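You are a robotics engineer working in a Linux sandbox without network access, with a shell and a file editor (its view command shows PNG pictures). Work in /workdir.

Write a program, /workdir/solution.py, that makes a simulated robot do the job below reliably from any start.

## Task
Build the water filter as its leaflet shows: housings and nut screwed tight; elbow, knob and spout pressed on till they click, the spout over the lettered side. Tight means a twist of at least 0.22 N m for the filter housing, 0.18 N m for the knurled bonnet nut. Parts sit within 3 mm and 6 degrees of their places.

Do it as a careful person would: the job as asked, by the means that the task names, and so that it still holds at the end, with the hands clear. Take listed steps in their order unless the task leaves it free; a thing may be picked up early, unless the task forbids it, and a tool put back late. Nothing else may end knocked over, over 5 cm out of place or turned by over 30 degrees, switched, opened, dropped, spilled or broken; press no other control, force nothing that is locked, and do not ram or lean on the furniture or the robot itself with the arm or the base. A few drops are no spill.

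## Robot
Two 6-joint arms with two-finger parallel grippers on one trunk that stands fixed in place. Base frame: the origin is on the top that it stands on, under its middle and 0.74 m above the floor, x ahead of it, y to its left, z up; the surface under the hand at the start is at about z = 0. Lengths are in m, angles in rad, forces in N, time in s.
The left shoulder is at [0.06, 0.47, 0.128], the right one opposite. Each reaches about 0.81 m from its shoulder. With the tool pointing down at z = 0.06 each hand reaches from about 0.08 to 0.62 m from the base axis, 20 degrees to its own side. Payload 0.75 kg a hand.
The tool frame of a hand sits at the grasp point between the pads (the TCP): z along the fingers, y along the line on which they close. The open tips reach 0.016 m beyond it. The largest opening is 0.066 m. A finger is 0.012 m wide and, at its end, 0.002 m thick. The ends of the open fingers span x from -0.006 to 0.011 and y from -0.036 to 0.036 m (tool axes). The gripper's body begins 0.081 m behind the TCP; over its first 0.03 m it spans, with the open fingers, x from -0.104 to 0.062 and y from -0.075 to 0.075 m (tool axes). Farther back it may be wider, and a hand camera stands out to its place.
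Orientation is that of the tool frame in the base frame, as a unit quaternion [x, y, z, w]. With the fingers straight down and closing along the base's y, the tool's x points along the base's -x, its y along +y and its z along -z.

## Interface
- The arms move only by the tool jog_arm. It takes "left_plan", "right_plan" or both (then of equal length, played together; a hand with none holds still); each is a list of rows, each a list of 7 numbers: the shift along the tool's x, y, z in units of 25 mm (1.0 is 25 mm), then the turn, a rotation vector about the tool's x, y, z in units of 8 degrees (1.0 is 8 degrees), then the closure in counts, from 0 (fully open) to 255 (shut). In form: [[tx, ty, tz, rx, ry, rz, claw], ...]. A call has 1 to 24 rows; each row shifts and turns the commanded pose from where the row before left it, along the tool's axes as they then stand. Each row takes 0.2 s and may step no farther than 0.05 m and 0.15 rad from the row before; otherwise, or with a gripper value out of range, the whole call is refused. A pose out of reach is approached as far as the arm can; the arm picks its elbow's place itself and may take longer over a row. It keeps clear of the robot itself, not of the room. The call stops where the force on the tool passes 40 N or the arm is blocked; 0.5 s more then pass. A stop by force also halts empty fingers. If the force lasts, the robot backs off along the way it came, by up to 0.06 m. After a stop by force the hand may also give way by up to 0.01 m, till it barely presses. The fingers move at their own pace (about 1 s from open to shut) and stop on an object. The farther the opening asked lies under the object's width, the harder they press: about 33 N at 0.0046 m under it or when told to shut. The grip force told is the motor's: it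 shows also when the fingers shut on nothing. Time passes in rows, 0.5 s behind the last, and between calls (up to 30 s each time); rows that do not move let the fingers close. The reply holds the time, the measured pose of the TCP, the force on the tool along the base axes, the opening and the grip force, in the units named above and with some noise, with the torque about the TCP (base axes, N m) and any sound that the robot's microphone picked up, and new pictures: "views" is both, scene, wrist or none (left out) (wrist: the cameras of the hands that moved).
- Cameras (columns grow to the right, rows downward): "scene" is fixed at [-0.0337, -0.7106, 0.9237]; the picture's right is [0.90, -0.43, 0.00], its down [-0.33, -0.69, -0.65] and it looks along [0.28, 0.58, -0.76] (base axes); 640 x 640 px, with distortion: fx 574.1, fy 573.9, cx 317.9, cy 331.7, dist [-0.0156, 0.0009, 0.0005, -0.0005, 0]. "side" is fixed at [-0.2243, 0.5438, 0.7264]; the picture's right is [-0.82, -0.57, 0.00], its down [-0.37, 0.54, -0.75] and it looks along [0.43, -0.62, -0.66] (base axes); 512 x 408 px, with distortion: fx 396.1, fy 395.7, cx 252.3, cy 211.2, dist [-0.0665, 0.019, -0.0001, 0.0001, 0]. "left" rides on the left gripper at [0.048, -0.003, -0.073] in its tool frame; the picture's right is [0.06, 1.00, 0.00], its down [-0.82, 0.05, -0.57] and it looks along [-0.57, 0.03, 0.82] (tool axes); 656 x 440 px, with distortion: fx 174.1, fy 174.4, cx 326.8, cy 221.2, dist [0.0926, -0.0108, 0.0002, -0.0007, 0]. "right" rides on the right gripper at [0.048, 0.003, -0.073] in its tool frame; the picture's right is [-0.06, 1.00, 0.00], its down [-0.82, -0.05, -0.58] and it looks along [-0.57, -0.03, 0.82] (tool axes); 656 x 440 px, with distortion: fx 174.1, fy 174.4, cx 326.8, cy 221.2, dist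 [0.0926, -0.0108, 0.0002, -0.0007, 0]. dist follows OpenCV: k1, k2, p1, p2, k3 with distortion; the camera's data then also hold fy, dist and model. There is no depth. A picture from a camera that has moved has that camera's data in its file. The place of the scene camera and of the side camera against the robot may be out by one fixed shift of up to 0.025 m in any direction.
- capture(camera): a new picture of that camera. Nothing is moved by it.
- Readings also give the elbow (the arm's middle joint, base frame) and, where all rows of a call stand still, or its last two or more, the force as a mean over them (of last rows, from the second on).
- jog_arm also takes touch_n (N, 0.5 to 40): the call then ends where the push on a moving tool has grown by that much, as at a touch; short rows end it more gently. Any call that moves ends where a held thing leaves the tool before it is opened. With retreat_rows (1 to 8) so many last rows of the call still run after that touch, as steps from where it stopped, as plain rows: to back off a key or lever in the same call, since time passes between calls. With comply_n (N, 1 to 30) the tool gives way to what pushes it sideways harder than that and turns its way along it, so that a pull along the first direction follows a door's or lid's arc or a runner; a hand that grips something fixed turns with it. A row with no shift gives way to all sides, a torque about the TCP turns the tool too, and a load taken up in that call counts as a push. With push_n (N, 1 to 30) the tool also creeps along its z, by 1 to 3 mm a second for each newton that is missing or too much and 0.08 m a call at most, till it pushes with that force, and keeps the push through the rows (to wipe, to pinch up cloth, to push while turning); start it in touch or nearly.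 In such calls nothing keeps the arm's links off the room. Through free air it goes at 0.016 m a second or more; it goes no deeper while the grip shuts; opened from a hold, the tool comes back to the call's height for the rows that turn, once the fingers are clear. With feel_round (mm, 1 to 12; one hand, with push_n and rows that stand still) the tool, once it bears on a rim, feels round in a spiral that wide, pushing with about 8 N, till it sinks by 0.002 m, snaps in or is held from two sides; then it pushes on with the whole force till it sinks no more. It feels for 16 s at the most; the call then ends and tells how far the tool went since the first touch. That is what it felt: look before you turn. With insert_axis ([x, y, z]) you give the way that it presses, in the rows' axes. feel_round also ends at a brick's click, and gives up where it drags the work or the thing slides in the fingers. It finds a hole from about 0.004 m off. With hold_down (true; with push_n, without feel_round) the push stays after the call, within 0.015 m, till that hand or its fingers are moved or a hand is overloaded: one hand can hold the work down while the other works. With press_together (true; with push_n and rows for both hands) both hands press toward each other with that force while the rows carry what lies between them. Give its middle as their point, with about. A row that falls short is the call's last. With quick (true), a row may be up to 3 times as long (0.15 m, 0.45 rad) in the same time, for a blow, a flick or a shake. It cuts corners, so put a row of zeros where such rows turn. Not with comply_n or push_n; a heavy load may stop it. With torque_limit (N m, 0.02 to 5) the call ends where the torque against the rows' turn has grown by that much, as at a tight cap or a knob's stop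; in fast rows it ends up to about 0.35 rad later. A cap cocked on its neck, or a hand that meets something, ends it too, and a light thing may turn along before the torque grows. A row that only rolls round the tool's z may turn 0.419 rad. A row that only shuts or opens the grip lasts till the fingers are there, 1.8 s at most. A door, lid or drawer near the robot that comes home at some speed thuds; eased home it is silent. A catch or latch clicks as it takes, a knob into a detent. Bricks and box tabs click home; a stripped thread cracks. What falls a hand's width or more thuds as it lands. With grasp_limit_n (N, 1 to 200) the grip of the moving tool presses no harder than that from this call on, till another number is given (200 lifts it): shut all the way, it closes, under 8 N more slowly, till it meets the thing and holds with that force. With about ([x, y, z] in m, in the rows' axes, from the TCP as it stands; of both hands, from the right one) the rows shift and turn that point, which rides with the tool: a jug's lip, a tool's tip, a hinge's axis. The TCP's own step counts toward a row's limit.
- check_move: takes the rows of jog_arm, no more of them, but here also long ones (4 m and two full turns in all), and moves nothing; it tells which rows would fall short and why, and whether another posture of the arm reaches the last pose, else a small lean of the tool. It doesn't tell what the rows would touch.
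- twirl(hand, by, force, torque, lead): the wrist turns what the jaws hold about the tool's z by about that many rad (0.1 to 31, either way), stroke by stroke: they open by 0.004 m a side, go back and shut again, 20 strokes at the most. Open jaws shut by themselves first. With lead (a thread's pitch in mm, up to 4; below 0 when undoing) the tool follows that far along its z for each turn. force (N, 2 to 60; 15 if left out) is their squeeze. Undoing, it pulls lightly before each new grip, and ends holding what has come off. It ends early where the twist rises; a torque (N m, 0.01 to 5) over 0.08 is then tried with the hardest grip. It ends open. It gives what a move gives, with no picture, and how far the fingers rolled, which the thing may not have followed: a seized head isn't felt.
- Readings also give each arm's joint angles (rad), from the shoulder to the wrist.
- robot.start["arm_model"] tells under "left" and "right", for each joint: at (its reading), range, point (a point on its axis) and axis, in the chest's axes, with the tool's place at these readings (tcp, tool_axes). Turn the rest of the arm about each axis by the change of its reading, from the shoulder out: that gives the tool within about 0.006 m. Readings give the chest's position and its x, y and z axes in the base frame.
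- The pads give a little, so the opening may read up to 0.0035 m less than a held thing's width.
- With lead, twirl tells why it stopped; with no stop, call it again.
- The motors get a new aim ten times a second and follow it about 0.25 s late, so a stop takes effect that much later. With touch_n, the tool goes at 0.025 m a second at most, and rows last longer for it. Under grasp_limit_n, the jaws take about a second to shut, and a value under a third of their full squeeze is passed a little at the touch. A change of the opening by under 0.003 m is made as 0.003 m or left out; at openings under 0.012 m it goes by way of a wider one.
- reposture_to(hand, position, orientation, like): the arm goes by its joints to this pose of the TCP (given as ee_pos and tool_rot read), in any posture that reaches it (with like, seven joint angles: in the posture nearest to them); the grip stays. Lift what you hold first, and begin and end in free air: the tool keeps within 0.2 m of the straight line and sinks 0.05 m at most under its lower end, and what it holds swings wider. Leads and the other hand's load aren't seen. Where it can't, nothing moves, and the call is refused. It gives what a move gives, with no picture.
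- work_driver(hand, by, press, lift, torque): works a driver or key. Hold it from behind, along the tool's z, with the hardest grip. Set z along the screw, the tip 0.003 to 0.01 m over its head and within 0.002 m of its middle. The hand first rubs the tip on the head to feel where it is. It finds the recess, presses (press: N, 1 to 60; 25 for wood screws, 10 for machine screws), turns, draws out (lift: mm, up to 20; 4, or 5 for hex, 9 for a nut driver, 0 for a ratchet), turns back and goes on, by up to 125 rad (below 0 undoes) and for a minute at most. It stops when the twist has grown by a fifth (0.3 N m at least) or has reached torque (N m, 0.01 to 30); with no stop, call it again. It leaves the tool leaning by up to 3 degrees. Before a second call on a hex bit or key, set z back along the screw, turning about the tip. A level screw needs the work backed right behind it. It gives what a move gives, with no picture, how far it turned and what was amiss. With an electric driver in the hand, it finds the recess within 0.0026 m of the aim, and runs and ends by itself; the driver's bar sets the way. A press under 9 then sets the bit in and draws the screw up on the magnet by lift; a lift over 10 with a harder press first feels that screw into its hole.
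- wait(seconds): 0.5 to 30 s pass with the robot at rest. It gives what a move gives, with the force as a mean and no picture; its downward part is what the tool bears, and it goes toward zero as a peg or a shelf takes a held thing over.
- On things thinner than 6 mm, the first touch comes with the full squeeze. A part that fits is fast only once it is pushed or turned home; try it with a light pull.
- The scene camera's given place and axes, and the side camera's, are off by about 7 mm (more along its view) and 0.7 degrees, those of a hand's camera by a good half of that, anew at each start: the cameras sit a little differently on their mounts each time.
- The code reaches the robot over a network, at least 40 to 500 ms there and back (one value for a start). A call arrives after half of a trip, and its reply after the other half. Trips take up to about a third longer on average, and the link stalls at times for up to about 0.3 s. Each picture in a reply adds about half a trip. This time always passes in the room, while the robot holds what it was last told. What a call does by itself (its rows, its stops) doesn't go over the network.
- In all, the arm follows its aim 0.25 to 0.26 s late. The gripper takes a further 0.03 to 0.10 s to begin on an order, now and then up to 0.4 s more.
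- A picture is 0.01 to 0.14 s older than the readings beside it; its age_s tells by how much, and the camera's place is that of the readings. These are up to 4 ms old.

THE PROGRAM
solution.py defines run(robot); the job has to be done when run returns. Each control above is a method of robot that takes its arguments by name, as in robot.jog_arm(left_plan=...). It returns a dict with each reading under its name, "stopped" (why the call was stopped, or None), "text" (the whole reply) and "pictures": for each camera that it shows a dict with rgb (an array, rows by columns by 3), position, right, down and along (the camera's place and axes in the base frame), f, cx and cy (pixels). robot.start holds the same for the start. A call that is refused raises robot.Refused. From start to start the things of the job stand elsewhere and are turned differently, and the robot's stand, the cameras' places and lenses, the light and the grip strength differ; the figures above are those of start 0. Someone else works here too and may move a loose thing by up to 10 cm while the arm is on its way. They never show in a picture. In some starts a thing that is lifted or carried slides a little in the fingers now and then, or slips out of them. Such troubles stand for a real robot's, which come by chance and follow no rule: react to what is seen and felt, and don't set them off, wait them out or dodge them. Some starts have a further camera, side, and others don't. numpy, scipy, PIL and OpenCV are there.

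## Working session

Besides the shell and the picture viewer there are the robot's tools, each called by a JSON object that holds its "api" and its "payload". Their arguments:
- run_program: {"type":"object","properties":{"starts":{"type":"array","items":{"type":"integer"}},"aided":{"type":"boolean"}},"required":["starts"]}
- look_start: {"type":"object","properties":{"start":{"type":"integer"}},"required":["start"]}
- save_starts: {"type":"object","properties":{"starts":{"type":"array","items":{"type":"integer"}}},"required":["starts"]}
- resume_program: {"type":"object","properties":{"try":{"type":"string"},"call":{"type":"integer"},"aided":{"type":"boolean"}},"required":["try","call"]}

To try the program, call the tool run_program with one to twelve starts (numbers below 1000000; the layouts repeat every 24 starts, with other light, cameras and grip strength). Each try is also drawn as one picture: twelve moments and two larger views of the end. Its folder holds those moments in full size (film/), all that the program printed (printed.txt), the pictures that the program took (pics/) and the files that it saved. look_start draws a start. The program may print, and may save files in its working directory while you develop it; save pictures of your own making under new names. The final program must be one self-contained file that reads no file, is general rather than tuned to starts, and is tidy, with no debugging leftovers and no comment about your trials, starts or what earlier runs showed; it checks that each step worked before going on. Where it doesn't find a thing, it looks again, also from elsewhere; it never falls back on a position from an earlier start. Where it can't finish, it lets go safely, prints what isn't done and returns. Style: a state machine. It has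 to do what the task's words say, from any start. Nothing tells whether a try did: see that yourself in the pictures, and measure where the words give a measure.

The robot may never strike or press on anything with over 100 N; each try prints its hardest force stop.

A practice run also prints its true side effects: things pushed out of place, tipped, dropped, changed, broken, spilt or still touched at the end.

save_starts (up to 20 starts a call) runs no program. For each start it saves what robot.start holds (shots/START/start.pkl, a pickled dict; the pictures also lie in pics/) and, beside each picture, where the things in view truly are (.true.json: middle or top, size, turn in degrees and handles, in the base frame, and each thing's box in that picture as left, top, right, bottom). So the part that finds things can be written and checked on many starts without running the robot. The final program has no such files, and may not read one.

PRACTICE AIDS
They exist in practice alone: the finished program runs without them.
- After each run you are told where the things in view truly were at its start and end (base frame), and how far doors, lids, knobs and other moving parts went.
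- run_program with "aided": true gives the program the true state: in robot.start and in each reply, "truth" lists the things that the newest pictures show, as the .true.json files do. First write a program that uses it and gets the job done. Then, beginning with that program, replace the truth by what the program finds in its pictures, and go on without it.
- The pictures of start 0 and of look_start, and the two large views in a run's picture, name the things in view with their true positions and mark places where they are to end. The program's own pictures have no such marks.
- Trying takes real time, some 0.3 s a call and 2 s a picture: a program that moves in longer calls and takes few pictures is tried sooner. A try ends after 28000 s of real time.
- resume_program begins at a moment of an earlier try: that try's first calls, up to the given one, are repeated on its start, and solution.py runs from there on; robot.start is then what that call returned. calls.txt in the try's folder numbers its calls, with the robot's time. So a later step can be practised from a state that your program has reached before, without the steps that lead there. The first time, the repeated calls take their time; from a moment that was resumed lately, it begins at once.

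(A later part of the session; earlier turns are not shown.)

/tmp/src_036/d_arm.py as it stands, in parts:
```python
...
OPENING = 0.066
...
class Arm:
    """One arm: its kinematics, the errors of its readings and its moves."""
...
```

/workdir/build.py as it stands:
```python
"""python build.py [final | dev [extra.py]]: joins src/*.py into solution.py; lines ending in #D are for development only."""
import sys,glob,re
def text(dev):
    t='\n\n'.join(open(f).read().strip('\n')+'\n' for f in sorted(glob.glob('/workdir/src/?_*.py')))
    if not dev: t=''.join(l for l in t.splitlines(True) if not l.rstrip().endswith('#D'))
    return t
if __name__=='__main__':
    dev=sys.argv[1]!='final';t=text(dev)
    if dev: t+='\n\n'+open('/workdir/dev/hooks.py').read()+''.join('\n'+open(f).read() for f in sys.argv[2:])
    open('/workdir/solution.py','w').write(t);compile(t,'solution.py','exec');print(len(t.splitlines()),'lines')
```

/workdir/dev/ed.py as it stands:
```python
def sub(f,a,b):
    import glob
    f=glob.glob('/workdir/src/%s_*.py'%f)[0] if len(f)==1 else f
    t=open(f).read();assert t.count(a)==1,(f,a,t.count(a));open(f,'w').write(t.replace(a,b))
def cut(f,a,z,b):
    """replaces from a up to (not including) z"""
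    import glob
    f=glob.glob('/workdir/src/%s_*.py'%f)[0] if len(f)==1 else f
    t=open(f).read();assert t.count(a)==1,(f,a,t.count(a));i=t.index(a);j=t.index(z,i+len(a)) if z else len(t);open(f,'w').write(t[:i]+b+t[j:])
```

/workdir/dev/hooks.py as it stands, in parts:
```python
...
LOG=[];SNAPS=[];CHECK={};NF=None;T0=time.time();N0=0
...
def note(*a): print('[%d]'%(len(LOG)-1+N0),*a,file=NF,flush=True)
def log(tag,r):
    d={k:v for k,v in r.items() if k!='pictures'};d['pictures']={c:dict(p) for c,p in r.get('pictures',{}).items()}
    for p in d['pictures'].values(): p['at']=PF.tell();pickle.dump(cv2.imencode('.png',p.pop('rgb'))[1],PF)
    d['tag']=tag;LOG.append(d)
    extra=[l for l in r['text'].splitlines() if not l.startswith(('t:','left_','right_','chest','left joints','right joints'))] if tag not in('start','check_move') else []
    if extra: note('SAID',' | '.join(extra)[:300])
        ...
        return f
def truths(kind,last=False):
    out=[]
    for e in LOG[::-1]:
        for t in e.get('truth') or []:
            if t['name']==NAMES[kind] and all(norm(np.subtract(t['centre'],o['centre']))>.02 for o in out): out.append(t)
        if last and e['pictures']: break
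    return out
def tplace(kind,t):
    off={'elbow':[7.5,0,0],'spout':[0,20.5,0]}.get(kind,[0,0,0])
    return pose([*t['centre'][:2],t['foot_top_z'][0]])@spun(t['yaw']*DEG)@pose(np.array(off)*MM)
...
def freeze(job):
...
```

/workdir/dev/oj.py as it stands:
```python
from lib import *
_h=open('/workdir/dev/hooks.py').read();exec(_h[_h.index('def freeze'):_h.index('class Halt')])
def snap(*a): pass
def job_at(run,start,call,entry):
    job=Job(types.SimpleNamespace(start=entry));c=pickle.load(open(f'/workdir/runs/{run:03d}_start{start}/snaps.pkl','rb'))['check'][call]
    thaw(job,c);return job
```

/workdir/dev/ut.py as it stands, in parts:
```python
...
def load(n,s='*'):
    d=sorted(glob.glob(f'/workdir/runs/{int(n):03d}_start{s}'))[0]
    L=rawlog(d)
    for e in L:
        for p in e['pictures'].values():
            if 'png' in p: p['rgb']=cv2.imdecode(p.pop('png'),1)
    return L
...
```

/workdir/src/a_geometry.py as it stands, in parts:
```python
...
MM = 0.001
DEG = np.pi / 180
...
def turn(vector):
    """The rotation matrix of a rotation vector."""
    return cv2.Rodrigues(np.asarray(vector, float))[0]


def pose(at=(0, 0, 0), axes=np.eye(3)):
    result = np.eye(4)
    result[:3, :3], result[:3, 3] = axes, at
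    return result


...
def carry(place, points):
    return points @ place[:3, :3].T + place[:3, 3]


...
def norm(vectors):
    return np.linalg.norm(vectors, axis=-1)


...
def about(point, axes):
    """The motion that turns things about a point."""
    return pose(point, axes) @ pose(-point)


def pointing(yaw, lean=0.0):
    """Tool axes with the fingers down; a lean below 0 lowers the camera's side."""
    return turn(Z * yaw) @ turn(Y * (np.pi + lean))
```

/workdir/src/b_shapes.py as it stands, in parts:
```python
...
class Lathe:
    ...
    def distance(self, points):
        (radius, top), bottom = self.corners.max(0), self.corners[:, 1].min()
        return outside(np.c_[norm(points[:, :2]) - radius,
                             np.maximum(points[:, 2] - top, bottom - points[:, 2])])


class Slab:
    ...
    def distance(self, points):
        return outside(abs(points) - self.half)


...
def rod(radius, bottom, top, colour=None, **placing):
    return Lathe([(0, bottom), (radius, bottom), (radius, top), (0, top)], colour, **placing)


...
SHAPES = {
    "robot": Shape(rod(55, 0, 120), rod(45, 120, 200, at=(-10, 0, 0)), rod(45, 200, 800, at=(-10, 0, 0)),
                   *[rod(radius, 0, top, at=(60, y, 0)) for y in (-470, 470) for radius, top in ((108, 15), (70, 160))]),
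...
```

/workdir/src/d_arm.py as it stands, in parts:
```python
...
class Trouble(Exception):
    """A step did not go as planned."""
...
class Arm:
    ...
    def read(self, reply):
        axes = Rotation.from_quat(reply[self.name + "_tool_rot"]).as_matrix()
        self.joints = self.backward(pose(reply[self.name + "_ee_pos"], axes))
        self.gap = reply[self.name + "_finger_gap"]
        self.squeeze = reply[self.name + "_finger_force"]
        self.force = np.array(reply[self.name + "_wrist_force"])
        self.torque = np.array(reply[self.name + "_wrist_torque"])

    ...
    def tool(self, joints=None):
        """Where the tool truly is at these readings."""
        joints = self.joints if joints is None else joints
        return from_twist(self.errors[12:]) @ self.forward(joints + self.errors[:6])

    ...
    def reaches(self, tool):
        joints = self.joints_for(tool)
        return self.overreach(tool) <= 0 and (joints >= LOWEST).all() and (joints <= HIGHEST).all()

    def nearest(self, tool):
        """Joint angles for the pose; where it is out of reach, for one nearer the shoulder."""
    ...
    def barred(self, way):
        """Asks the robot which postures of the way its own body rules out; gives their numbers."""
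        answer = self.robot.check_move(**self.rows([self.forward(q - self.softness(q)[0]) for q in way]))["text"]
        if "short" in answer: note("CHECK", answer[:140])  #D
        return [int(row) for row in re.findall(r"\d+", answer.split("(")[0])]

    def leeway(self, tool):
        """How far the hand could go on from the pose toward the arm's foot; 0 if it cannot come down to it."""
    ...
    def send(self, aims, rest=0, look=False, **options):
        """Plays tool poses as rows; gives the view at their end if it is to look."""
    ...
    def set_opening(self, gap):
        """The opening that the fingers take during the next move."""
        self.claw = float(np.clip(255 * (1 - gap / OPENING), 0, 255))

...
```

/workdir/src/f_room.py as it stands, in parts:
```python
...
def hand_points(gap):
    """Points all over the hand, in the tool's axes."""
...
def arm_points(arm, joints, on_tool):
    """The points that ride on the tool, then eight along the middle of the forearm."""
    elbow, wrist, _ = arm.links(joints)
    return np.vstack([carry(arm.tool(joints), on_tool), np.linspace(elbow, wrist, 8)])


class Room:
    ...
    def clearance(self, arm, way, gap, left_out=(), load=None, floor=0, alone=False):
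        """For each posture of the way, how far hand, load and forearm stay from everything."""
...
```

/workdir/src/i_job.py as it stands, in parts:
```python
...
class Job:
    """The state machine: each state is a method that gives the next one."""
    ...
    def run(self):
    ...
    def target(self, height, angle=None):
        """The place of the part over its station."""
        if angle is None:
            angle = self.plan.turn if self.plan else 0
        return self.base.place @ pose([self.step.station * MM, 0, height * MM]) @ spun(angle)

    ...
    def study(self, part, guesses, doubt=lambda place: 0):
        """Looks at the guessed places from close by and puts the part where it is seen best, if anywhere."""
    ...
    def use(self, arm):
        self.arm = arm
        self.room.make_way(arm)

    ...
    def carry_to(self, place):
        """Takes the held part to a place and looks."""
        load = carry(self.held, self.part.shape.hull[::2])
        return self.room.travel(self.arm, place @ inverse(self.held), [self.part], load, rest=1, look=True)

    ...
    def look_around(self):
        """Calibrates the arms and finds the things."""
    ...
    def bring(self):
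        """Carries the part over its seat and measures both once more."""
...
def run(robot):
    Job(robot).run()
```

View /workdir/view/a.png

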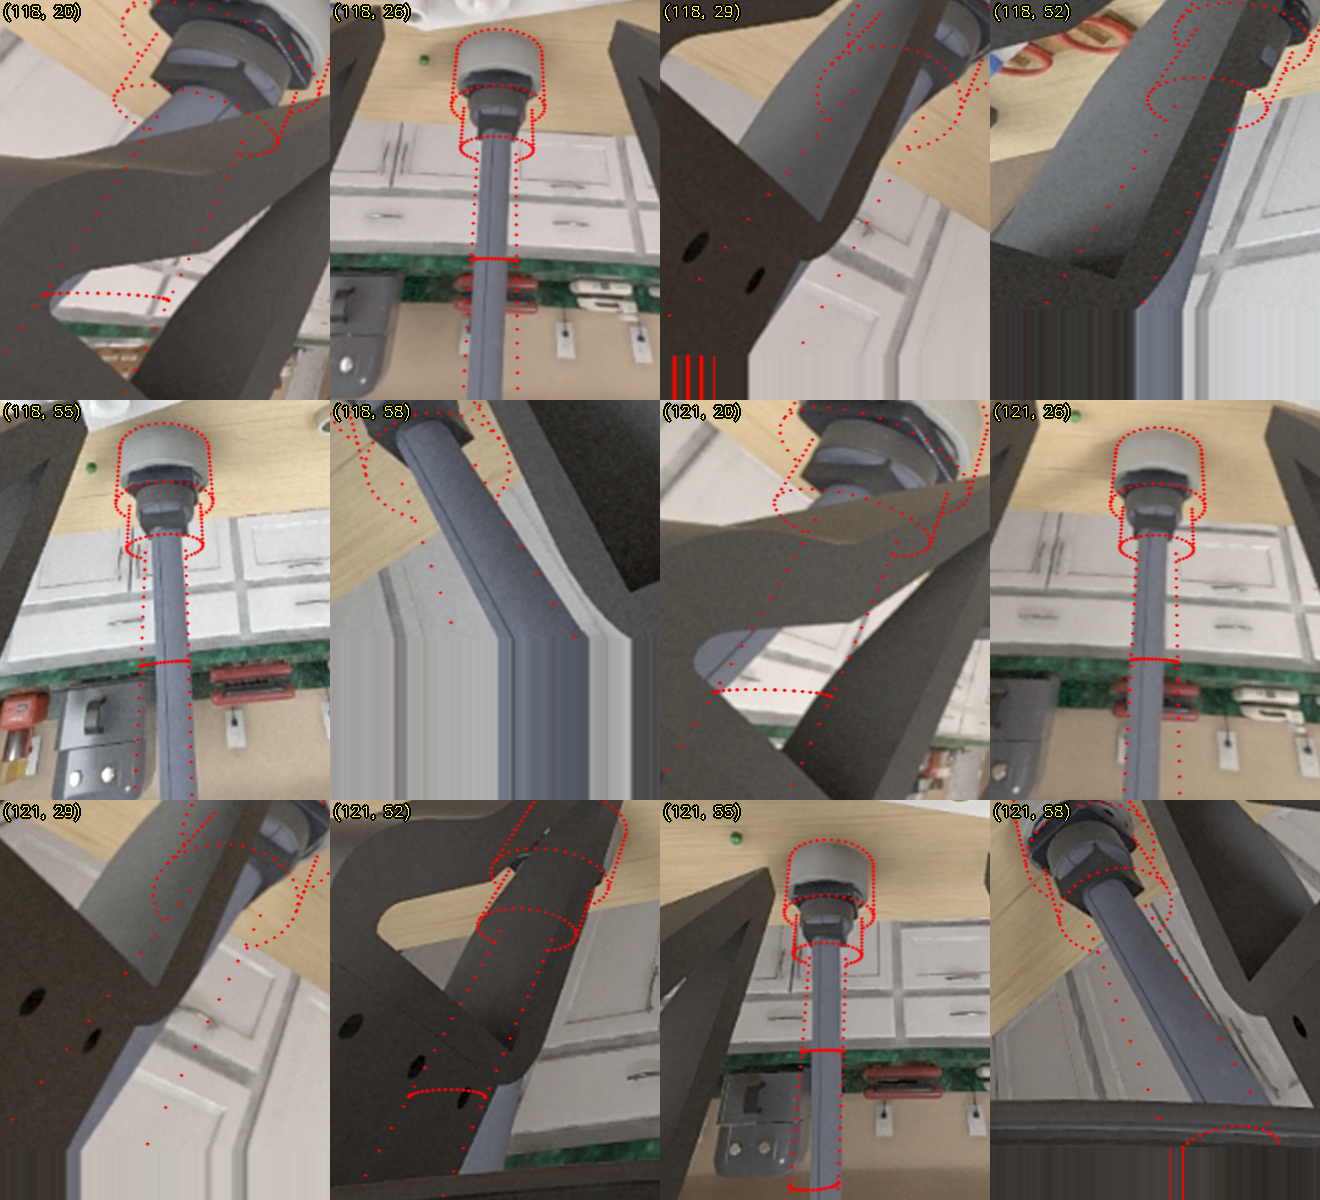

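```bash
cd /workdir/dev && export OMP_NUM_THREADS=1 OPENBLAS_NUM_THREADS=1 && cat > _e.py <<'E'
from ed import *
sub('b',"rod(55, 0, 120), rod(45, 120, 200, at=(-10, 0, 0)), rod(45, 200, 800, at=(-10, 0, 0)),","rod(54, 0, 65), rod(40, 65, 115), rod(30, 115, 800, at=(-12, 0, 0)),")
E
python _e.py; cat > drop.py <<'E'
PLANS={(-13,92):'check valve:6',(25,72):'check valve:6',(42,77):'check valve:4,elbow:2',(90,94):'check valve:3,gasket:3',
 (259,93):'valve core:3,bonnet nut:3',(256,154):'valve core:1,bonnet nut:2,knob:3',(39,130):'collar:4,spout:1',(164,149):'sediment cartridge:2,stopper:3',
 (67,90):'collar:2,spout:2',(169,171):'elbow:2,housing:2'}
def probe(job):
    a=job.arms[0];job.use(a)
    for yaw,z,d in ((90,.03,Y),(0,.03,Y),(-90,.03,Y),(90,.15,Y),(0,.15,X),(180,.15,X),(90,.03,X)):
        T=[pose(d*r*MM+Z*z,pointing(yaw*DEG)) for r in np.linspace(180,60,16)]
        way=list(np.linspace(a.joints,a.nearest(T[0]),8))+[a.nearest(t) for t in T]
        b=[r for r in a.barred(way) if r>8]
        fr=[round(job.room.things[0].distance(arm_points(a,q,hand_points(.066))[:-8]).min()/MM) for q in way]
        note('PROBE',yaw,z,d,b[:1],b and fr[b[0]-2:b[0]],fr[-1])
def main(job):
    job.look_around()
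    v=np.array(truths('check valve')[0]['centre'][:2])/MM
    key=min(PLANS,key=lambda k:norm(k-v));drops={k.split(':')[0]:int(k.split(':')[1]) for k in PLANS[key].split(',')}
    if key==(-13,92): probe(job)
    job.todo=[next(e for e in job.steps if e[0].kind==k) for k in drops];job.lost={}
    rng=np.random.default_rng(int(abs(job.robot.start['left_ee_pos'][0])*1e4));bring=job.bring;study=job.study
    def bring2():
        if drops[job.step.kind]<=0: return bring()
        drops[job.step.kind]-=1;job.tried.add(job.part);a=job.arm
        for _ in range(200):
            u=rng.uniform(0,1);p=job.part.place[:3,3]*(1-u)+job.target(0)[:3,3]*u+rng.normal(0,.03,3);p[2]=rng.uniform(.035,.07)
            T=pose(p-carry(a.tool(),job.held[:3,3]))@a.tool();T=about(p,turn(rng.normal(0,.3,3)))@T
            if a.reaches(T) and job.room.clearance(a,[a.nearest(T)],OPENING,[job.part],carry(job.held,job.part.shape.hull))[0]>.02 and a.leeway(T)>.005: break
        job.carry_to(T@job.held);a.set_opening(OPENING);a.send([],rest=3);job.mishaps=0;job.leads=[]
        job.part.place=a.tool()@job.held;job.held=None;note('DROP',np.round(p/MM))
        raise Trouble('dropped for practice')
    def study2(part,*a):
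        ok=study(part,*a);note('TRUTH',part.kind,[(np.round(np.array(t['centre'])/MM),t['tilt'],t['yaw']) for t in truths(part.kind,True)]);return ok
    bring2.__name__='bring';job.bring=bring2;job.study=study2
    job.look_around=job.choose
    job.run()
def halt(job,name): return len(LOG)>800
E
cd .. && python build.py dev dev/drop.py
```

```text
2304 lines
```

{"api": "run_program", "payload": {"starts": [116,117,118,119,120,121,122,123,124,125], "aided": true}}

```text
start 116: the program ran to its end; ended at 70 s after 58 calls; force stops 0; side effects: none; picture: runs/049_start116/film.png
truly, at the start (base frame, m): filter base middle [0.17, -0.055, 0.028], turned -76.0 degrees; green check valve middle [0.042, 0.077, 0.006], turned -107.0 degrees; red gasket middle [0.057, 0.235, 0.014], turned -112.0 degrees; pleated sediment cartridge middle [0.201, 0.164, 0.043], turned -63.0 degrees; cartridge stopper middle [0.255, -0.392, 0.024], turned -86.0 degrees; red gasket middle [0.023, 0.149, 0.014], turned -112.0 degrees; carbon cartridge middle [0.257, 0.271, 0.043], turned -99.0 degrees; cartridge stopper middle [0.258, -0.442, 0.024], turned -87.0 degrees; brass valve core middle [0.046, -0.282, 0.023], turned -85.0 degrees; spout collar middle [0.041, -0.156, 0.008], turned -99.0 degrees; inlet elbow middle [0.253, -0.324, 0.029], turned -97.0 degrees; filter housing middle [0.351, 0.127, 0.065], turned -58.0 degrees; filter housing middle [0.451, 0.221, 0.065], turned -65.0 degrees; knurled bonnet nut middle [0.312, -0.192, 0.007], turned -62.0 degrees; blue tap knob middle [0.339, -0.301, 0.012], turned -106.0 degrees; gooseneck spout middle [0.24, -0.478, 0.072], turned -128.0 degrees
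truly, at the end (base frame, m): filter base middle [0.17, -0.055, 0.028], turned -76.0 degrees; green check valve middle [0.042, 0.077, 0.006], turned -107.0 degrees; red gasket middle [0.057, 0.235, 0.014], turned -112.0 degrees; pleated sediment cartridge middle [0.201, 0.164, 0.043], turned -63.0 degrees; cartridge stopper middle [0.255, -0.392, 0.024], turned -86.0 degrees; red gasket middle [0.023, 0.149, 0.014], turned -112.0 degrees; carbon cartridge middle [0.257, 0.271, 0.043], turned -99.0 degrees; cartridge stopper middle [0.258, -0.442, 0.024], turned -87.0 degrees; brass valve core middle [0.046, -0.282, 0.023], turned -85.0 degrees; spout collar middle [0.041, -0.156, 0.008], turned -99.0 degrees; inlet elbow middle [0.253, -0.324, 0.029], turned -97.0 degrees; filter housing middle [0.351, 0.127, 0.065], turned -58.0 degrees; filter housing middle [0.451, 0.221, 0.065], turned -65.0 degrees; knurled bonnet nut middle [0.312, -0.192, 0.007], turned -62.0 degrees; blue tap knob middle [0.339, -0.301, 0.012], turned -106.0 degrees; gooseneck spout middle [0.24, -0.478, 0.072], turned -128.0 degrees
__getattr__.<locals>.f() takes 0 positional arguments but 1 was given

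start 117: the program ran to its end; ended at 65 s after 58 calls; force stops 0; side effects: none; picture: runs/049_start117/film.png
truly, at the start (base frame, m): filter base middle [0.215, -0.031, 0.028], turned -85.0 degrees; green check valve middle [0.09, 0.094, 0.006], turned -74.0 degrees; red gasket middle [0.068, 0.335, 0.014], turned -88.0 degrees; pleated sediment cartridge middle [0.286, 0.169, 0.043], turned -110.0 degrees; cartridge stopper middle [0.265, -0.363, 0.024], turned -89.0 degrees; red gasket middle [0.071, 0.243, 0.014], turned -88.0 degrees; carbon cartridge middle [0.227, 0.262, 0.043], turned -58.0 degrees; cartridge stopper middle [0.265, -0.413, 0.024], turned -89.0 degrees; brass valve core middle [0.055, -0.306, 0.023], turned -77.0 degrees; spout collar middle [0.092, -0.138, 0.008], turned -95.0 degrees; inlet elbow middle [0.264, -0.295, 0.029], turned -89.0 degrees; filter housing middle [0.337, 0.059, 0.065], turned -70.0 degrees; filter housing middle [0.341, 0.324, 0.065], turned -113.0 degrees; knurled bonnet nut middle [0.384, -0.175, 0.007], turned -113.0 degrees; blue tap knob middle [0.377, -0.293, 0.012], turned -57.0 degrees; gooseneck spout middle [0.244, -0.468, 0.072], turned -89.0 degrees
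truly, at the end (base frame, m): filter base middle [0.215, -0.031, 0.028], turned -85.0 degrees; green check valve middle [0.09, 0.094, 0.006], turned -74.0 degrees; red gasket middle [0.068, 0.335, 0.014], turned -88.0 degrees; pleated sediment cartridge middle [0.286, 0.169, 0.043], turned -110.0 degrees; cartridge stopper middle [0.265, -0.363, 0.024], turned -89.0 degrees; red gasket middle [0.071, 0.243, 0.014], turned -88.0 degrees; carbon cartridge middle [0.227, 0.262, 0.043], turned -58.0 degrees; cartridge stopper middle [0.265, -0.413, 0.024], turned -89.0 degrees; brass valve core middle [0.055, -0.306, 0.023], turned -77.0 degrees; spout collar middle [0.092, -0.138, 0.008], turned -95.0 degrees; inlet elbow middle [0.264, -0.295, 0.029], turned -89.0 degrees; filter housing middle [0.337, 0.059, 0.065], turned -70.0 degrees; filter housing middle [0.341, 0.324, 0.065], turned -113.0 degrees; knurled bonnet nut middle [0.384, -0.175, 0.007], turned -113.0 degrees; blue tap knob middle [0.377, -0.293, 0.012], turned -57.0 degrees; gooseneck spout middle [0.244, -0.468, 0.072], turned -89.0 degrees
__getattr__.<locals>.f() takes 0 positional arguments but 1 was given

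start 118: the program ran to its end; ended at 109 s after 67 calls; force stops 0; side effects: none; picture: runs/049_start118/film.png
truly, at the start (base frame, m): filter base middle [0.167, -0.046, 0.028], turned -71.0 degrees; green check valve middle [-0.013, 0.092, 0.006], turned -96.0 degrees; red gasket middle [-0.022, 0.292, 0.014], turned -85.0 degrees; pleated sediment cartridge middle [0.055, 0.174, 0.043], turned -99.0 degrees; cartridge stopper middle [0.206, -0.331, 0.024], turned -90.0 degrees; red gasket middle [-0.014, 0.2, 0.014], turned -85.0 degrees; carbon cartridge middle [0.163, 0.261, 0.043], turned -82.0 degrees; cartridge stopper middle [0.205, -0.381, 0.024], turned -90.0 degrees; brass valve core middle [0.13, -0.345, 0.023], turned -107.0 degrees; spout collar middle [0.036, -0.19, 0.008], turned -103.0 degrees; inlet elbow middle [0.206, -0.263, 0.029], turned -90.0 degrees; filter housing middle [0.361, 0.166, 0.065], turned -63.0 degrees; filter housing middle [0.276, 0.274, 0.065], turned -56.0 degrees; knurled bonnet nut middle [0.294, -0.263, 0.007], turned -82.0 degrees; blue tap knob middle [0.28, -0.353, 0.012], turned -92.0 degrees; gooseneck spout middle [0.184, -0.436, 0.072], turned -90.0 degrees
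truly, at the end (base frame, m): filter base middle [0.167, -0.046, 0.028], turned -71.0 degrees; green check valve middle [-0.013, 0.092, 0.006], turned -96.0 degrees; red gasket middle [-0.022, 0.292, 0.014], turned -85.0 degrees; pleated sediment cartridge middle [0.055, 0.174, 0.043], turned -99.0 degrees; cartridge stopper middle [0.206, -0.331, 0.024], turned -90.0 degrees; red gasket middle [-0.014, 0.2, 0.014], turned -85.0 degrees; carbon cartridge middle [0.163, 0.261, 0.043], turned -82.0 degrees; cartridge stopper middle [0.205, -0.381, 0.024], turned -90.0 degrees; brass valve core middle [0.13, -0.345, 0.023], turned -107.0 degrees; spout collar middle [0.036, -0.19, 0.008], turned -103.0 degrees; inlet elbow middle [0.206, -0.263, 0.029], turned -90.0 degrees; filter housing middle [0.361, 0.166, 0.065], turned -63.0 degrees; filter housing middle [0.276, 0.274, 0.065], turned -56.0 degrees; knurled bonnet nut middle [0.294, -0.263, 0.007], turned -82.0 degrees; blue tap knob middle [0.28, -0.353, 0.012], turned -92.0 degrees; gooseneck spout middle [0.184, -0.436, 0.072], turned -90.0 degrees
__getattr__.<locals>.f() takes 0 positional arguments but 1 was given

start 119: the program ran to its end; ended at 66 s after 58 calls; force stops 0; side effects: none; picture: runs/049_start119/film.png
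truly, at the start (base frame, m): filter base middle [0.218, -0.053, 0.028], turned -109.0 degrees; green check valve middle [0.025, 0.072, 0.006], turned -97.0 degrees; red gasket middle [0.047, 0.313, 0.014], turned -58.0 degrees; pleated sediment cartridge middle [0.211, 0.214, 0.043], turned -62.0 degrees; cartridge stopper middle [0.22, -0.391, 0.024], turned -80.0 degrees; red gasket middle [0.095, 0.235, 0.014], turned -58.0 degrees; carbon cartridge middle [0.316, 0.261, 0.043], turned -68.0 degrees; cartridge stopper middle [0.217, -0.44, 0.024], turned -82.0 degrees; brass valve core middle [0.029, -0.237, 0.023], turned -87.0 degrees; spout collar middle [0.078, -0.282, 0.008], turned -79.0 degrees; inlet elbow middle [0.225, -0.323, 0.029], turned -89.0 degrees; filter housing middle [0.365, 0.165, 0.065], turned -83.0 degrees; filter housing middle [0.237, 0.344, 0.065], turned -73.0 degrees; knurled bonnet nut middle [0.348, -0.202, 0.007], turned -84.0 degrees; blue tap knob middle [0.338, -0.32, 0.012], turned -98.0 degrees; gooseneck spout middle [0.192, -0.489, 0.072], turned -106.0 degrees
truly, at the end (base frame, m): filter base middle [0.218, -0.053, 0.028], turned -109.0 degrees; green check valve middle [0.025, 0.072, 0.006], turned -97.0 degrees; red gasket middle [0.047, 0.313, 0.014], turned -58.0 degrees; pleated sediment cartridge middle [0.211, 0.214, 0.043], turned -62.0 degrees; cartridge stopper middle [0.22, -0.391, 0.024], turned -80.0 degrees; red gasket middle [0.095, 0.235, 0.014], turned -58.0 degrees; carbon cartridge middle [0.316, 0.261, 0.043], turned -68.0 degrees; cartridge stopper middle [0.217, -0.44, 0.024], turned -82.0 degrees; brass valve core middle [0.029, -0.237, 0.023], turned -87.0 degrees; spout collar middle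 [0.078, -0.282, 0.008], turned -79.0 degrees; inlet elbow middle [0.225, -0.323, 0.029], turned -89.0 degrees; filter housing middle [0.365, 0.165, 0.065], turned -83.0 degrees; filter housing middle [0.237, 0.344, 0.065], turned -73.0 degrees; knurled bonnet nut middle [0.348, -0.202, 0.007], turned -84.0 degrees; blue tap knob middle [0.338, -0.32, 0.012], turned -98.0 degrees; gooseneck spout middle [0.192, -0.489, 0.072], turned -106.0 degrees
__getattr__.<locals>.f() takes 0 positional arguments but 1 was given

start 120: the program ran to its end; ended at 67 s after 58 calls; force stops 0; side effects: none; picture: runs/049_start120/film.png
truly, at the start (base frame, m): filter base middle [0.171, -0.049, 0.028], turned -89.0 degrees; green check valve middle [0.259, 0.093, 0.006], turned -91.0 degrees; red gasket middle [0.05, 0.231, 0.014], turned -122.0 degrees; pleated sediment cartridge middle [0.209, 0.158, 0.043], turned -92.0 degrees; cartridge stopper middle [0.23, -0.378, 0.024], turned -88.0 degrees; red gasket middle [0.001, 0.153, 0.014], turned -122.0 degrees; carbon cartridge middle [0.28, 0.258, 0.043], turned -109.0 degrees; cartridge stopper middle [0.232, -0.428, 0.024], turned -88.0 degrees; brass valve core middle [0.079, -0.281, 0.023], turned -123.0 degrees; spout collar middle [0.067, -0.216, 0.008], turned -100.0 degrees; inlet elbow middle [0.228, -0.31, 0.029], turned -88.0 degrees; filter housing middle [0.351, 0.112, 0.065], turned -89.0 degrees; filter housing middle [0.419, 0.234, 0.065], turned -118.0 degrees; knurled bonnet nut middle [0.275, -0.189, 0.007], turned -106.0 degrees; blue tap knob middle [0.333, -0.296, 0.012], turned -80.0 degrees; gooseneck spout middle [0.212, -0.483, 0.072], turned -88.0 degrees
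truly, at the end (base frame, m): filter base middle [0.171, -0.049, 0.028], turned -89.0 degrees; green check valve middle [0.259, 0.093, 0.006], turned -91.0 degrees; red gasket middle [0.05, 0.231, 0.014], turned -122.0 degrees; pleated sediment cartridge middle [0.209, 0.158, 0.043], turned -92.0 degrees; cartridge stopper middle [0.23, -0.378, 0.024], turned -88.0 degrees; red gasket middle [0.001, 0.153, 0.014], turned -122.0 degrees; carbon cartridge middle [0.28, 0.258, 0.043], turned -109.0 degrees; cartridge stopper middle [0.232, -0.428, 0.024], turned -88.0 degrees; brass valve core middle [0.079, -0.281, 0.023], turned -123.0 degrees; spout collar middle [0.067, -0.216, 0.008], turned -100.0 degrees; inlet elbow middle [0.228, -0.31, 0.029], turned -88.0 degrees; filter housing middle [0.351, 0.112, 0.065], turned -89.0 degrees; filter housing middle [0.419, 0.234, 0.065], turned -118.0 degrees; knurled bonnet nut middle [0.275, -0.189, 0.007], turned -106.0 degrees; blue tap knob middle [0.333, -0.296, 0.012], turned -80.0 degrees; gooseneck spout middle [0.212, -0.483, 0.072], turned -88.0 degrees
__getattr__.<locals>.f() takes 0 positional arguments but 1 was given

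start 121: the program ran to its end; ended at 67 s after 58 calls; force stops 0; side effects: none; picture: runs/049_start121/film.png
truly, at the start (base frame, m): filter base middle [0.191, -0.062, 0.028], turned -106.0 degrees; green check valve middle [0.067, 0.09, 0.006], turned -59.0 degrees; red gasket middle [0.161, 0.307, 0.014], turned -90.0 degrees; pleated sediment cartridge middle [0.194, 0.138, 0.043], turned -72.0 degrees; cartridge stopper middle [0.279, -0.402, 0.024], turned -84.0 degrees; red gasket middle [0.161, 0.215, 0.014], turned -90.0 degrees; carbon cartridge middle [0.267, 0.283, 0.043], turned -129.0 degrees; cartridge stopper middle [0.281, -0.452, 0.024], turned -84.0 degrees; brass valve core middle [0.066, -0.356, 0.023], turned -72.0 degrees; spout collar middle [0.147, -0.288, 0.008], turned -127.0 degrees; inlet elbow middle [0.277, -0.335, 0.029], turned -95.0 degrees; filter housing middle [0.351, 0.129, 0.065], turned -122.0 degrees; filter housing middle [0.361, 0.291, 0.065], turned -73.0 degrees; knurled bonnet nut middle [0.347, -0.237, 0.007], turned -84.0 degrees; blue tap knob middle [0.352, -0.409, 0.012], turned -101.0 degrees; gooseneck spout middle [0.254, -0.479, 0.072], turned -101.0 degrees
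truly, at the end (base frame, m): filter base middle [0.191, -0.062, 0.028], turned -106.0 degrees; green check valve middle [0.067, 0.09, 0.006], turned -59.0 degrees; red gasket middle [0.161, 0.307, 0.014], turned -90.0 degrees; pleated sediment cartridge middle [0.194, 0.138, 0.043], turned -72.0 degrees; cartridge stopper middle [0.279, -0.402, 0.024], turned -84.0 degrees; red gasket middle [0.161, 0.215, 0.014], turned -90.0 degrees; carbon cartridge middle [0.267, 0.283, 0.043], turned -129.0 degrees; cartridge stopper middle [0.281, -0.452, 0.024], turned -84.0 degrees; brass valve core middle [0.066, -0.356, 0.023], turned -72.0 degrees; spout collar middle [0.147, -0.288, 0.008], turned -127.0 degrees; inlet elbow middle [0.277, -0.335, 0.029], turned -95.0 degrees; filter housing middle [0.351, 0.129, 0.065], turned -122.0 degrees; filter housing middle [0.361, 0.291, 0.065], turned -73.0 degrees; knurled bonnet nut middle [0.347, -0.237, 0.007], turned -84.0 degrees; blue tap knob middle [0.352, -0.409, 0.012], turned -101.0 degrees; gooseneck spout middle [0.254, -0.479, 0.072], turned -101.0 degrees
__getattr__.<locals>.f() takes 0 positional arguments but 1 was given

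start 122: the program ran to its end; ended at 65 s after 58 calls; force stops 0; side effects: none; picture: runs/049_start122/film.png
truly, at the start (base frame, m): filter base middle [0.151, -0.059, 0.028], turned -89.0 degrees; green check valve middle [0.256, 0.154, 0.006], turned -74.0 degrees; red gasket middle [0.053, 0.255, 0.014], turned -75.0 degrees; pleated sediment cartridge middle [0.161, 0.22, 0.043], turned -129.0 degrees; cartridge stopper middle [0.251, -0.382, 0.024], turned -100.0 degrees; red gasket middle [0.077, 0.166, 0.014], turned -75.0 degrees; carbon cartridge middle [0.327, 0.209, 0.043], turned -120.0 degrees; cartridge stopper middle [0.242, -0.432, 0.024], turned -100.0 degrees; brass valve core middle [0.061, -0.29, 0.023], turned -115.0 degrees; spout collar middle [0.024, -0.171, 0.008], turned -125.0 degrees; inlet elbow middle [0.263, -0.316, 0.029], turned -100.0 degrees; filter housing middle [0.368, 0.132, 0.065], turned -65.0 degrees; filter housing middle [0.419, 0.231, 0.065], turned -118.0 degrees; knurled bonnet nut middle [0.308, -0.176, 0.007], turned -77.0 degrees; blue tap knob middle [0.355, -0.369, 0.012], turned -112.0 degrees; gooseneck spout middle [0.211, -0.482, 0.072], turned -100.0 degrees
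truly, at the end (base frame, m): filter base middle [0.151, -0.059, 0.028], turned -89.0 degrees; green check valve middle [0.256, 0.154, 0.006], turned -74.0 degrees; red gasket middle [0.053, 0.255, 0.014], turned -75.0 degrees; pleated sediment cartridge middle [0.161, 0.22, 0.043], turned -129.0 degrees; cartridge stopper middle [0.251, -0.382, 0.024], turned -100.0 degrees; red gasket middle [0.077, 0.166, 0.014], turned -75.0 degrees; carbon cartridge middle [0.327, 0.209, 0.043], turned -120.0 degrees; cartridge stopper middle [0.242, -0.432, 0.024], turned -100.0 degrees; brass valve core middle [0.061, -0.29, 0.023], turned -115.0 degrees; spout collar middle [0.024, -0.171, 0.008], turned -125.0 degrees; inlet elbow middle [0.263, -0.316, 0.029], turned -100.0 degrees; filter housing middle [0.368, 0.132, 0.065], turned -65.0 degrees; filter housing middle [0.419, 0.231, 0.065], turned -118.0 degrees; knurled bonnet nut middle [0.308, -0.176, 0.007], turned -77.0 degrees; blue tap knob middle [0.355, -0.369, 0.012], turned -112.0 degrees; gooseneck spout middle [0.211, -0.482, 0.072], turned -100.0 degrees
__getattr__.<locals>.f() takes 0 positional arguments but 1 was given

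start 123: the program ran to its end; ended at 66 s after 58 calls; force stops 0; side effects: none; picture: runs/049_start123/film.png
truly, at the start (base frame, m): filter base middle [0.147, -0.069, 0.028], turned -91.0 degrees; green check valve middle [0.039, 0.13, 0.006], turned -90.0 degrees; red gasket middle [0.07, 0.296, 0.014], turned -115.0 degrees; pleated sediment cartridge middle [0.218, 0.215, 0.043], turned -79.0 degrees; cartridge stopper middle [0.245, -0.352, 0.024], turned -85.0 degrees; red gasket middle [0.032, 0.212, 0.014], turned -115.0 degrees; carbon cartridge middle [0.33, 0.207, 0.043], turned -88.0 degrees; cartridge stopper middle [0.25, -0.402, 0.024], turned -85.0 degrees; brass valve core middle [0.08, -0.333, 0.023], turned -107.0 degrees; spout collar middle [0.098, -0.266, 0.008], turned -94.0 degrees; inlet elbow middle [0.239, -0.285, 0.029], turned -85.0 degrees; filter housing middle [0.279, 0.06, 0.065], turned -104.0 degrees; filter housing middle [0.327, 0.28, 0.065], turned -57.0 degrees; knurled bonnet nut middle [0.271, -0.161, 0.007], turned -90.0 degrees; blue tap knob middle [0.339, -0.319, 0.012], turned -64.0 degrees; gooseneck spout middle [0.234, -0.458, 0.072], turned -85.0 degrees
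truly, at the end (base frame, m): filter base middle [0.147, -0.069, 0.028], turned -91.0 degrees; green check valve middle [0.039, 0.13, 0.006], turned -90.0 degrees; red gasket middle [0.07, 0.296, 0.014], turned -115.0 degrees; pleated sediment cartridge middle [0.218, 0.215, 0.043], turned -79.0 degrees; cartridge stopper middle [0.245, -0.352, 0.024], turned -85.0 degrees; red gasket middle [0.032, 0.212, 0.014], turned -115.0 degrees; carbon cartridge middle [0.33, 0.207, 0.043], turned -88.0 degrees; cartridge stopper middle [0.25, -0.402, 0.024], turned -85.0 degrees; brass valve core middle [0.08, -0.333, 0.023], turned -107.0 degrees; spout collar middle [0.098, -0.266, 0.008], turned -94.0 degrees; inlet elbow middle [0.239, -0.285, 0.029], turned -85.0 degrees; filter housing middle [0.279, 0.06, 0.065], turned -104.0 degrees; filter housing middle [0.327, 0.28, 0.065], turned -57.0 degrees; knurled bonnet nut middle [0.271, -0.161, 0.007], turned -90.0 degrees; blue tap knob middle [0.339, -0.319, 0.012], turned -64.0 degrees; gooseneck spout middle [0.234, -0.458, 0.072], turned -85.0 degrees
__getattr__.<locals>.f() takes 0 positional arguments but 1 was given

start 124: the program ran to its end; ended at 82 s after 58 calls; force stops 0; side effects: none; picture: runs/049_start124/film.png
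truly, at the start (base frame, m): filter base middle [0.213, -0.04, 0.028], turned -90.0 degrees; green check valve middle [0.164, 0.149, 0.006], turned -78.0 degrees; red gasket middle [0.218, 0.341, 0.014], turned -85.0 degrees; pleated sediment cartridge middle [0.214, 0.157, 0.043], turned -85.0 degrees; cartridge stopper middle [0.264, -0.316, 0.024], turned -88.0 degrees; red gasket middle [0.226, 0.249, 0.014], turned -85.0 degrees; carbon cartridge middle [0.309, 0.152, 0.043], turned -78.0 degrees; cartridge stopper middle [0.266, -0.366, 0.024], turned -88.0 degrees; brass valve core middle [0.057, -0.271, 0.023], turned -68.0 degrees; spout collar middle [0.131, -0.254, 0.008], turned -120.0 degrees; inlet elbow middle [0.261, -0.249, 0.029], turned -88.0 degrees; filter housing middle [0.348, 0.052, 0.065], turned -69.0 degrees; filter housing middle [0.374, 0.273, 0.065], turned -115.0 degrees; knurled bonnet nut middle [0.358, -0.315, 0.007], turned -95.0 degrees; blue tap knob middle [0.354, -0.415, 0.012], turned -101.0 degrees; gooseneck spout middle [0.247, -0.422, 0.072], turned -88.0 degrees
truly, at the end (base frame, m): filter base middle [0.213, -0.04, 0.028], turned -90.0 degrees; green check valve middle [0.164, 0.149, 0.006], turned -78.0 degrees; red gasket middle [0.218, 0.341, 0.014], turned -85.0 degrees; pleated sediment cartridge middle [0.214, 0.157, 0.043], turned -85.0 degrees; cartridge stopper middle [0.264, -0.316, 0.024], turned -88.0 degrees; red gasket middle [0.226, 0.249, 0.014], turned -85.0 degrees; carbon cartridge middle [0.309, 0.152, 0.043], turned -78.0 degrees; cartridge stopper middle [0.266, -0.366, 0.024], turned -88.0 degrees; brass valve core middle [0.057, -0.271, 0.023], turned -68.0 degrees; spout collar middle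 [0.131, -0.254, 0.008], turned -120.0 degrees; inlet elbow middle [0.261, -0.249, 0.029], turned -88.0 degrees; filter housing middle [0.348, 0.052, 0.065], turned -69.0 degrees; filter housing middle [0.374, 0.273, 0.065], turned -115.0 degrees; knurled bonnet nut middle [0.358, -0.315, 0.007], turned -95.0 degrees; blue tap knob middle [0.354, -0.415, 0.012], turned -101.0 degrees; gooseneck spout middle [0.247, -0.422, 0.072], turned -88.0 degrees
__getattr__.<locals>.f() takes 0 positional arguments but 1 was given

start 125: the program ran to its end; ended at 66 s after 58 calls; force stops 0; side effects: none; picture: runs/049_start125/film.png
truly, at the start (base frame, m): filter base middle [0.168, -0.033, 0.028], turned -78.0 degrees; green check valve middle [0.169, 0.171, 0.006], turned -89.0 degrees; red gasket middle [0.077, 0.332, 0.014], turned -75.0 degrees; pleated sediment cartridge middle [0.241, 0.218, 0.043], turned -81.0 degrees; cartridge stopper middle [0.262, -0.351, 0.024], turned -87.0 degrees; red gasket middle [0.101, 0.243, 0.014], turned -75.0 degrees; carbon cartridge middle [0.25, 0.3, 0.043], turned -71.0 degrees; cartridge stopper middle [0.265, -0.401, 0.024], turned -87.0 degrees; brass valve core middle [0.056, -0.209, 0.023], turned -118.0 degrees; spout collar middle [0.116, -0.257, 0.008], turned -88.0 degrees; inlet elbow middle [0.258, -0.283, 0.029], turned -87.0 degrees; filter housing middle [0.334, 0.068, 0.065], turned -94.0 degrees; filter housing middle [0.354, 0.154, 0.065], turned -121.0 degrees; knurled bonnet nut middle [0.37, -0.275, 0.007], turned -93.0 degrees; blue tap knob middle [0.346, -0.402, 0.012], turned -105.0 degrees; gooseneck spout middle [0.246, -0.457, 0.072], turned -87.0 degrees
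truly, at the end (base frame, m): filter base middle [0.168, -0.033, 0.028], turned -78.0 degrees; green check valve middle [0.169, 0.171, 0.006], turned -89.0 degrees; red gasket middle [0.077, 0.332, 0.014], turned -75.0 degrees; pleated sediment cartridge middle [0.241, 0.218, 0.043], turned -81.0 degrees; cartridge stopper middle [0.262, -0.351, 0.024], turned -87.0 degrees; red gasket middle [0.101, 0.243, 0.014], turned -75.0 degrees; carbon cartridge middle [0.25, 0.3, 0.043], turned -71.0 degrees; cartridge stopper middle [0.265, -0.401, 0.024], turned -87.0 degrees; brass valve core middle [0.056, -0.209, 0.023], turned -118.0 degrees; spout collar middle [0.116, -0.257, 0.008], turned -88.0 degrees; inlet elbow middle [0.258, -0.283, 0.029], turned -87.0 degrees; filter housing middle [0.334, 0.068, 0.065], turned -94.0 degrees; filter housing middle [0.354, 0.154, 0.065], turned -121.0 degrees; knurled bonnet nut middle [0.37, -0.275, 0.007], turned -93.0 degrees; blue tap knob middle [0.346, -0.402, 0.012], turned -105.0 degrees; gooseneck spout middle [0.246, -0.457, 0.072], turned -87.0 degrees
__getattr__.<locals>.f() takes 0 positional arguments but 1 was given
```

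```bash
cd /workdir/dev && export OMP_NUM_THREADS=1 OPENBLAS_NUM_THREADS=1 && grep PROBE ../runs/049_start118/notes.txt; grep -A12 Traceback ../runs/049_start118/notes.txt | grep -E "File|Error" | head -5 | cut -c1-120
python - <<'E'
from ed import *
sub('drop.py',"job.bring=bring2;job.study=study2\n    job.look_around=job.choose","Job.bring=staticmethod(bring2);Job.study=staticmethod(study2)\n    Job.look_around=Job.choose")
E
cat > t3.py <<'E'
# dry run of the practice script against a fake robot
from oj import *
import traceback
L=pickle.load(open('/workdir/runs/049_start118/log.pkl','rb'));L0=pickle.load(open('/workdir/runs/048_start118/log.pkl','rb'))
job=job_at(48,118,73,L0[73]);LOG=L;exec(_h[_h.index('def truths'):_h.index('def tplace')]) if 0 else exec(open('hooks.py').read().split('def truths')[1].split('def tplace')[0].join(['def truths','']))
exec(open('drop.py').read());probe=lambda j:0
Job.look_around=lambda s:0;Job.run=lambda s:0;Arm.leeway=lambda s,t:1;Arm.barred=lambda s,w:[];Arm.send=lambda *a,**k:0
main(job)
try: job.bring()
except Trouble as t: print(t)
print(len(pickle.dumps(freeze(job))),job.bring.__name__,job.study(job.part,[]))
E
python t3.py
```

```text
[61] PROBE 90 0.03 [0. 1. 0.] [23] [-19, -22] -25
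[62] PROBE 0 0.03 [0. 1. 0.] [20] [-8, -16] -30
[63] PROBE -90 0.03 [0. 1. 0.] [16] [-2, -9] -24
[64] PROBE 90 0.15 [0. 1. 0.] [] [] -25
[65] PROBE 0 0.15 [1. 0. 0.] [] [] -20
[66] PROBE 180 0.15 [1. 0. 0.] [24] [-22, -21] -21
[67] PROBE 90 0.03 [1. 0. 0.] [21] [-15, -21] -30
  File "solution.py", line 2266, in run
  File "solution.py", line 2303, in main
  File "solution.py", line 1438, in run
  File "solution.py", line 2256, in checkpoint
travel 60 margin 2 ends [25. 26.]
DROP [ 53. 110.  69.]
dropped for practice
STUDY check valve -inf False
TRUTH check valve [(array([-13.,  92.,   6.]), 0, -96.0)]
7724 bring False
```

```bash
cd /workdir && sed -i 's/    if key==(-13,92): probe(job)\n//; /if key==(-13,92): probe/d' dev/drop.py && python build.py dev dev/drop.py && rm -rf runs/049_*/pngs.pkl runs/049_*/pics
```

```text
2303 lines
```

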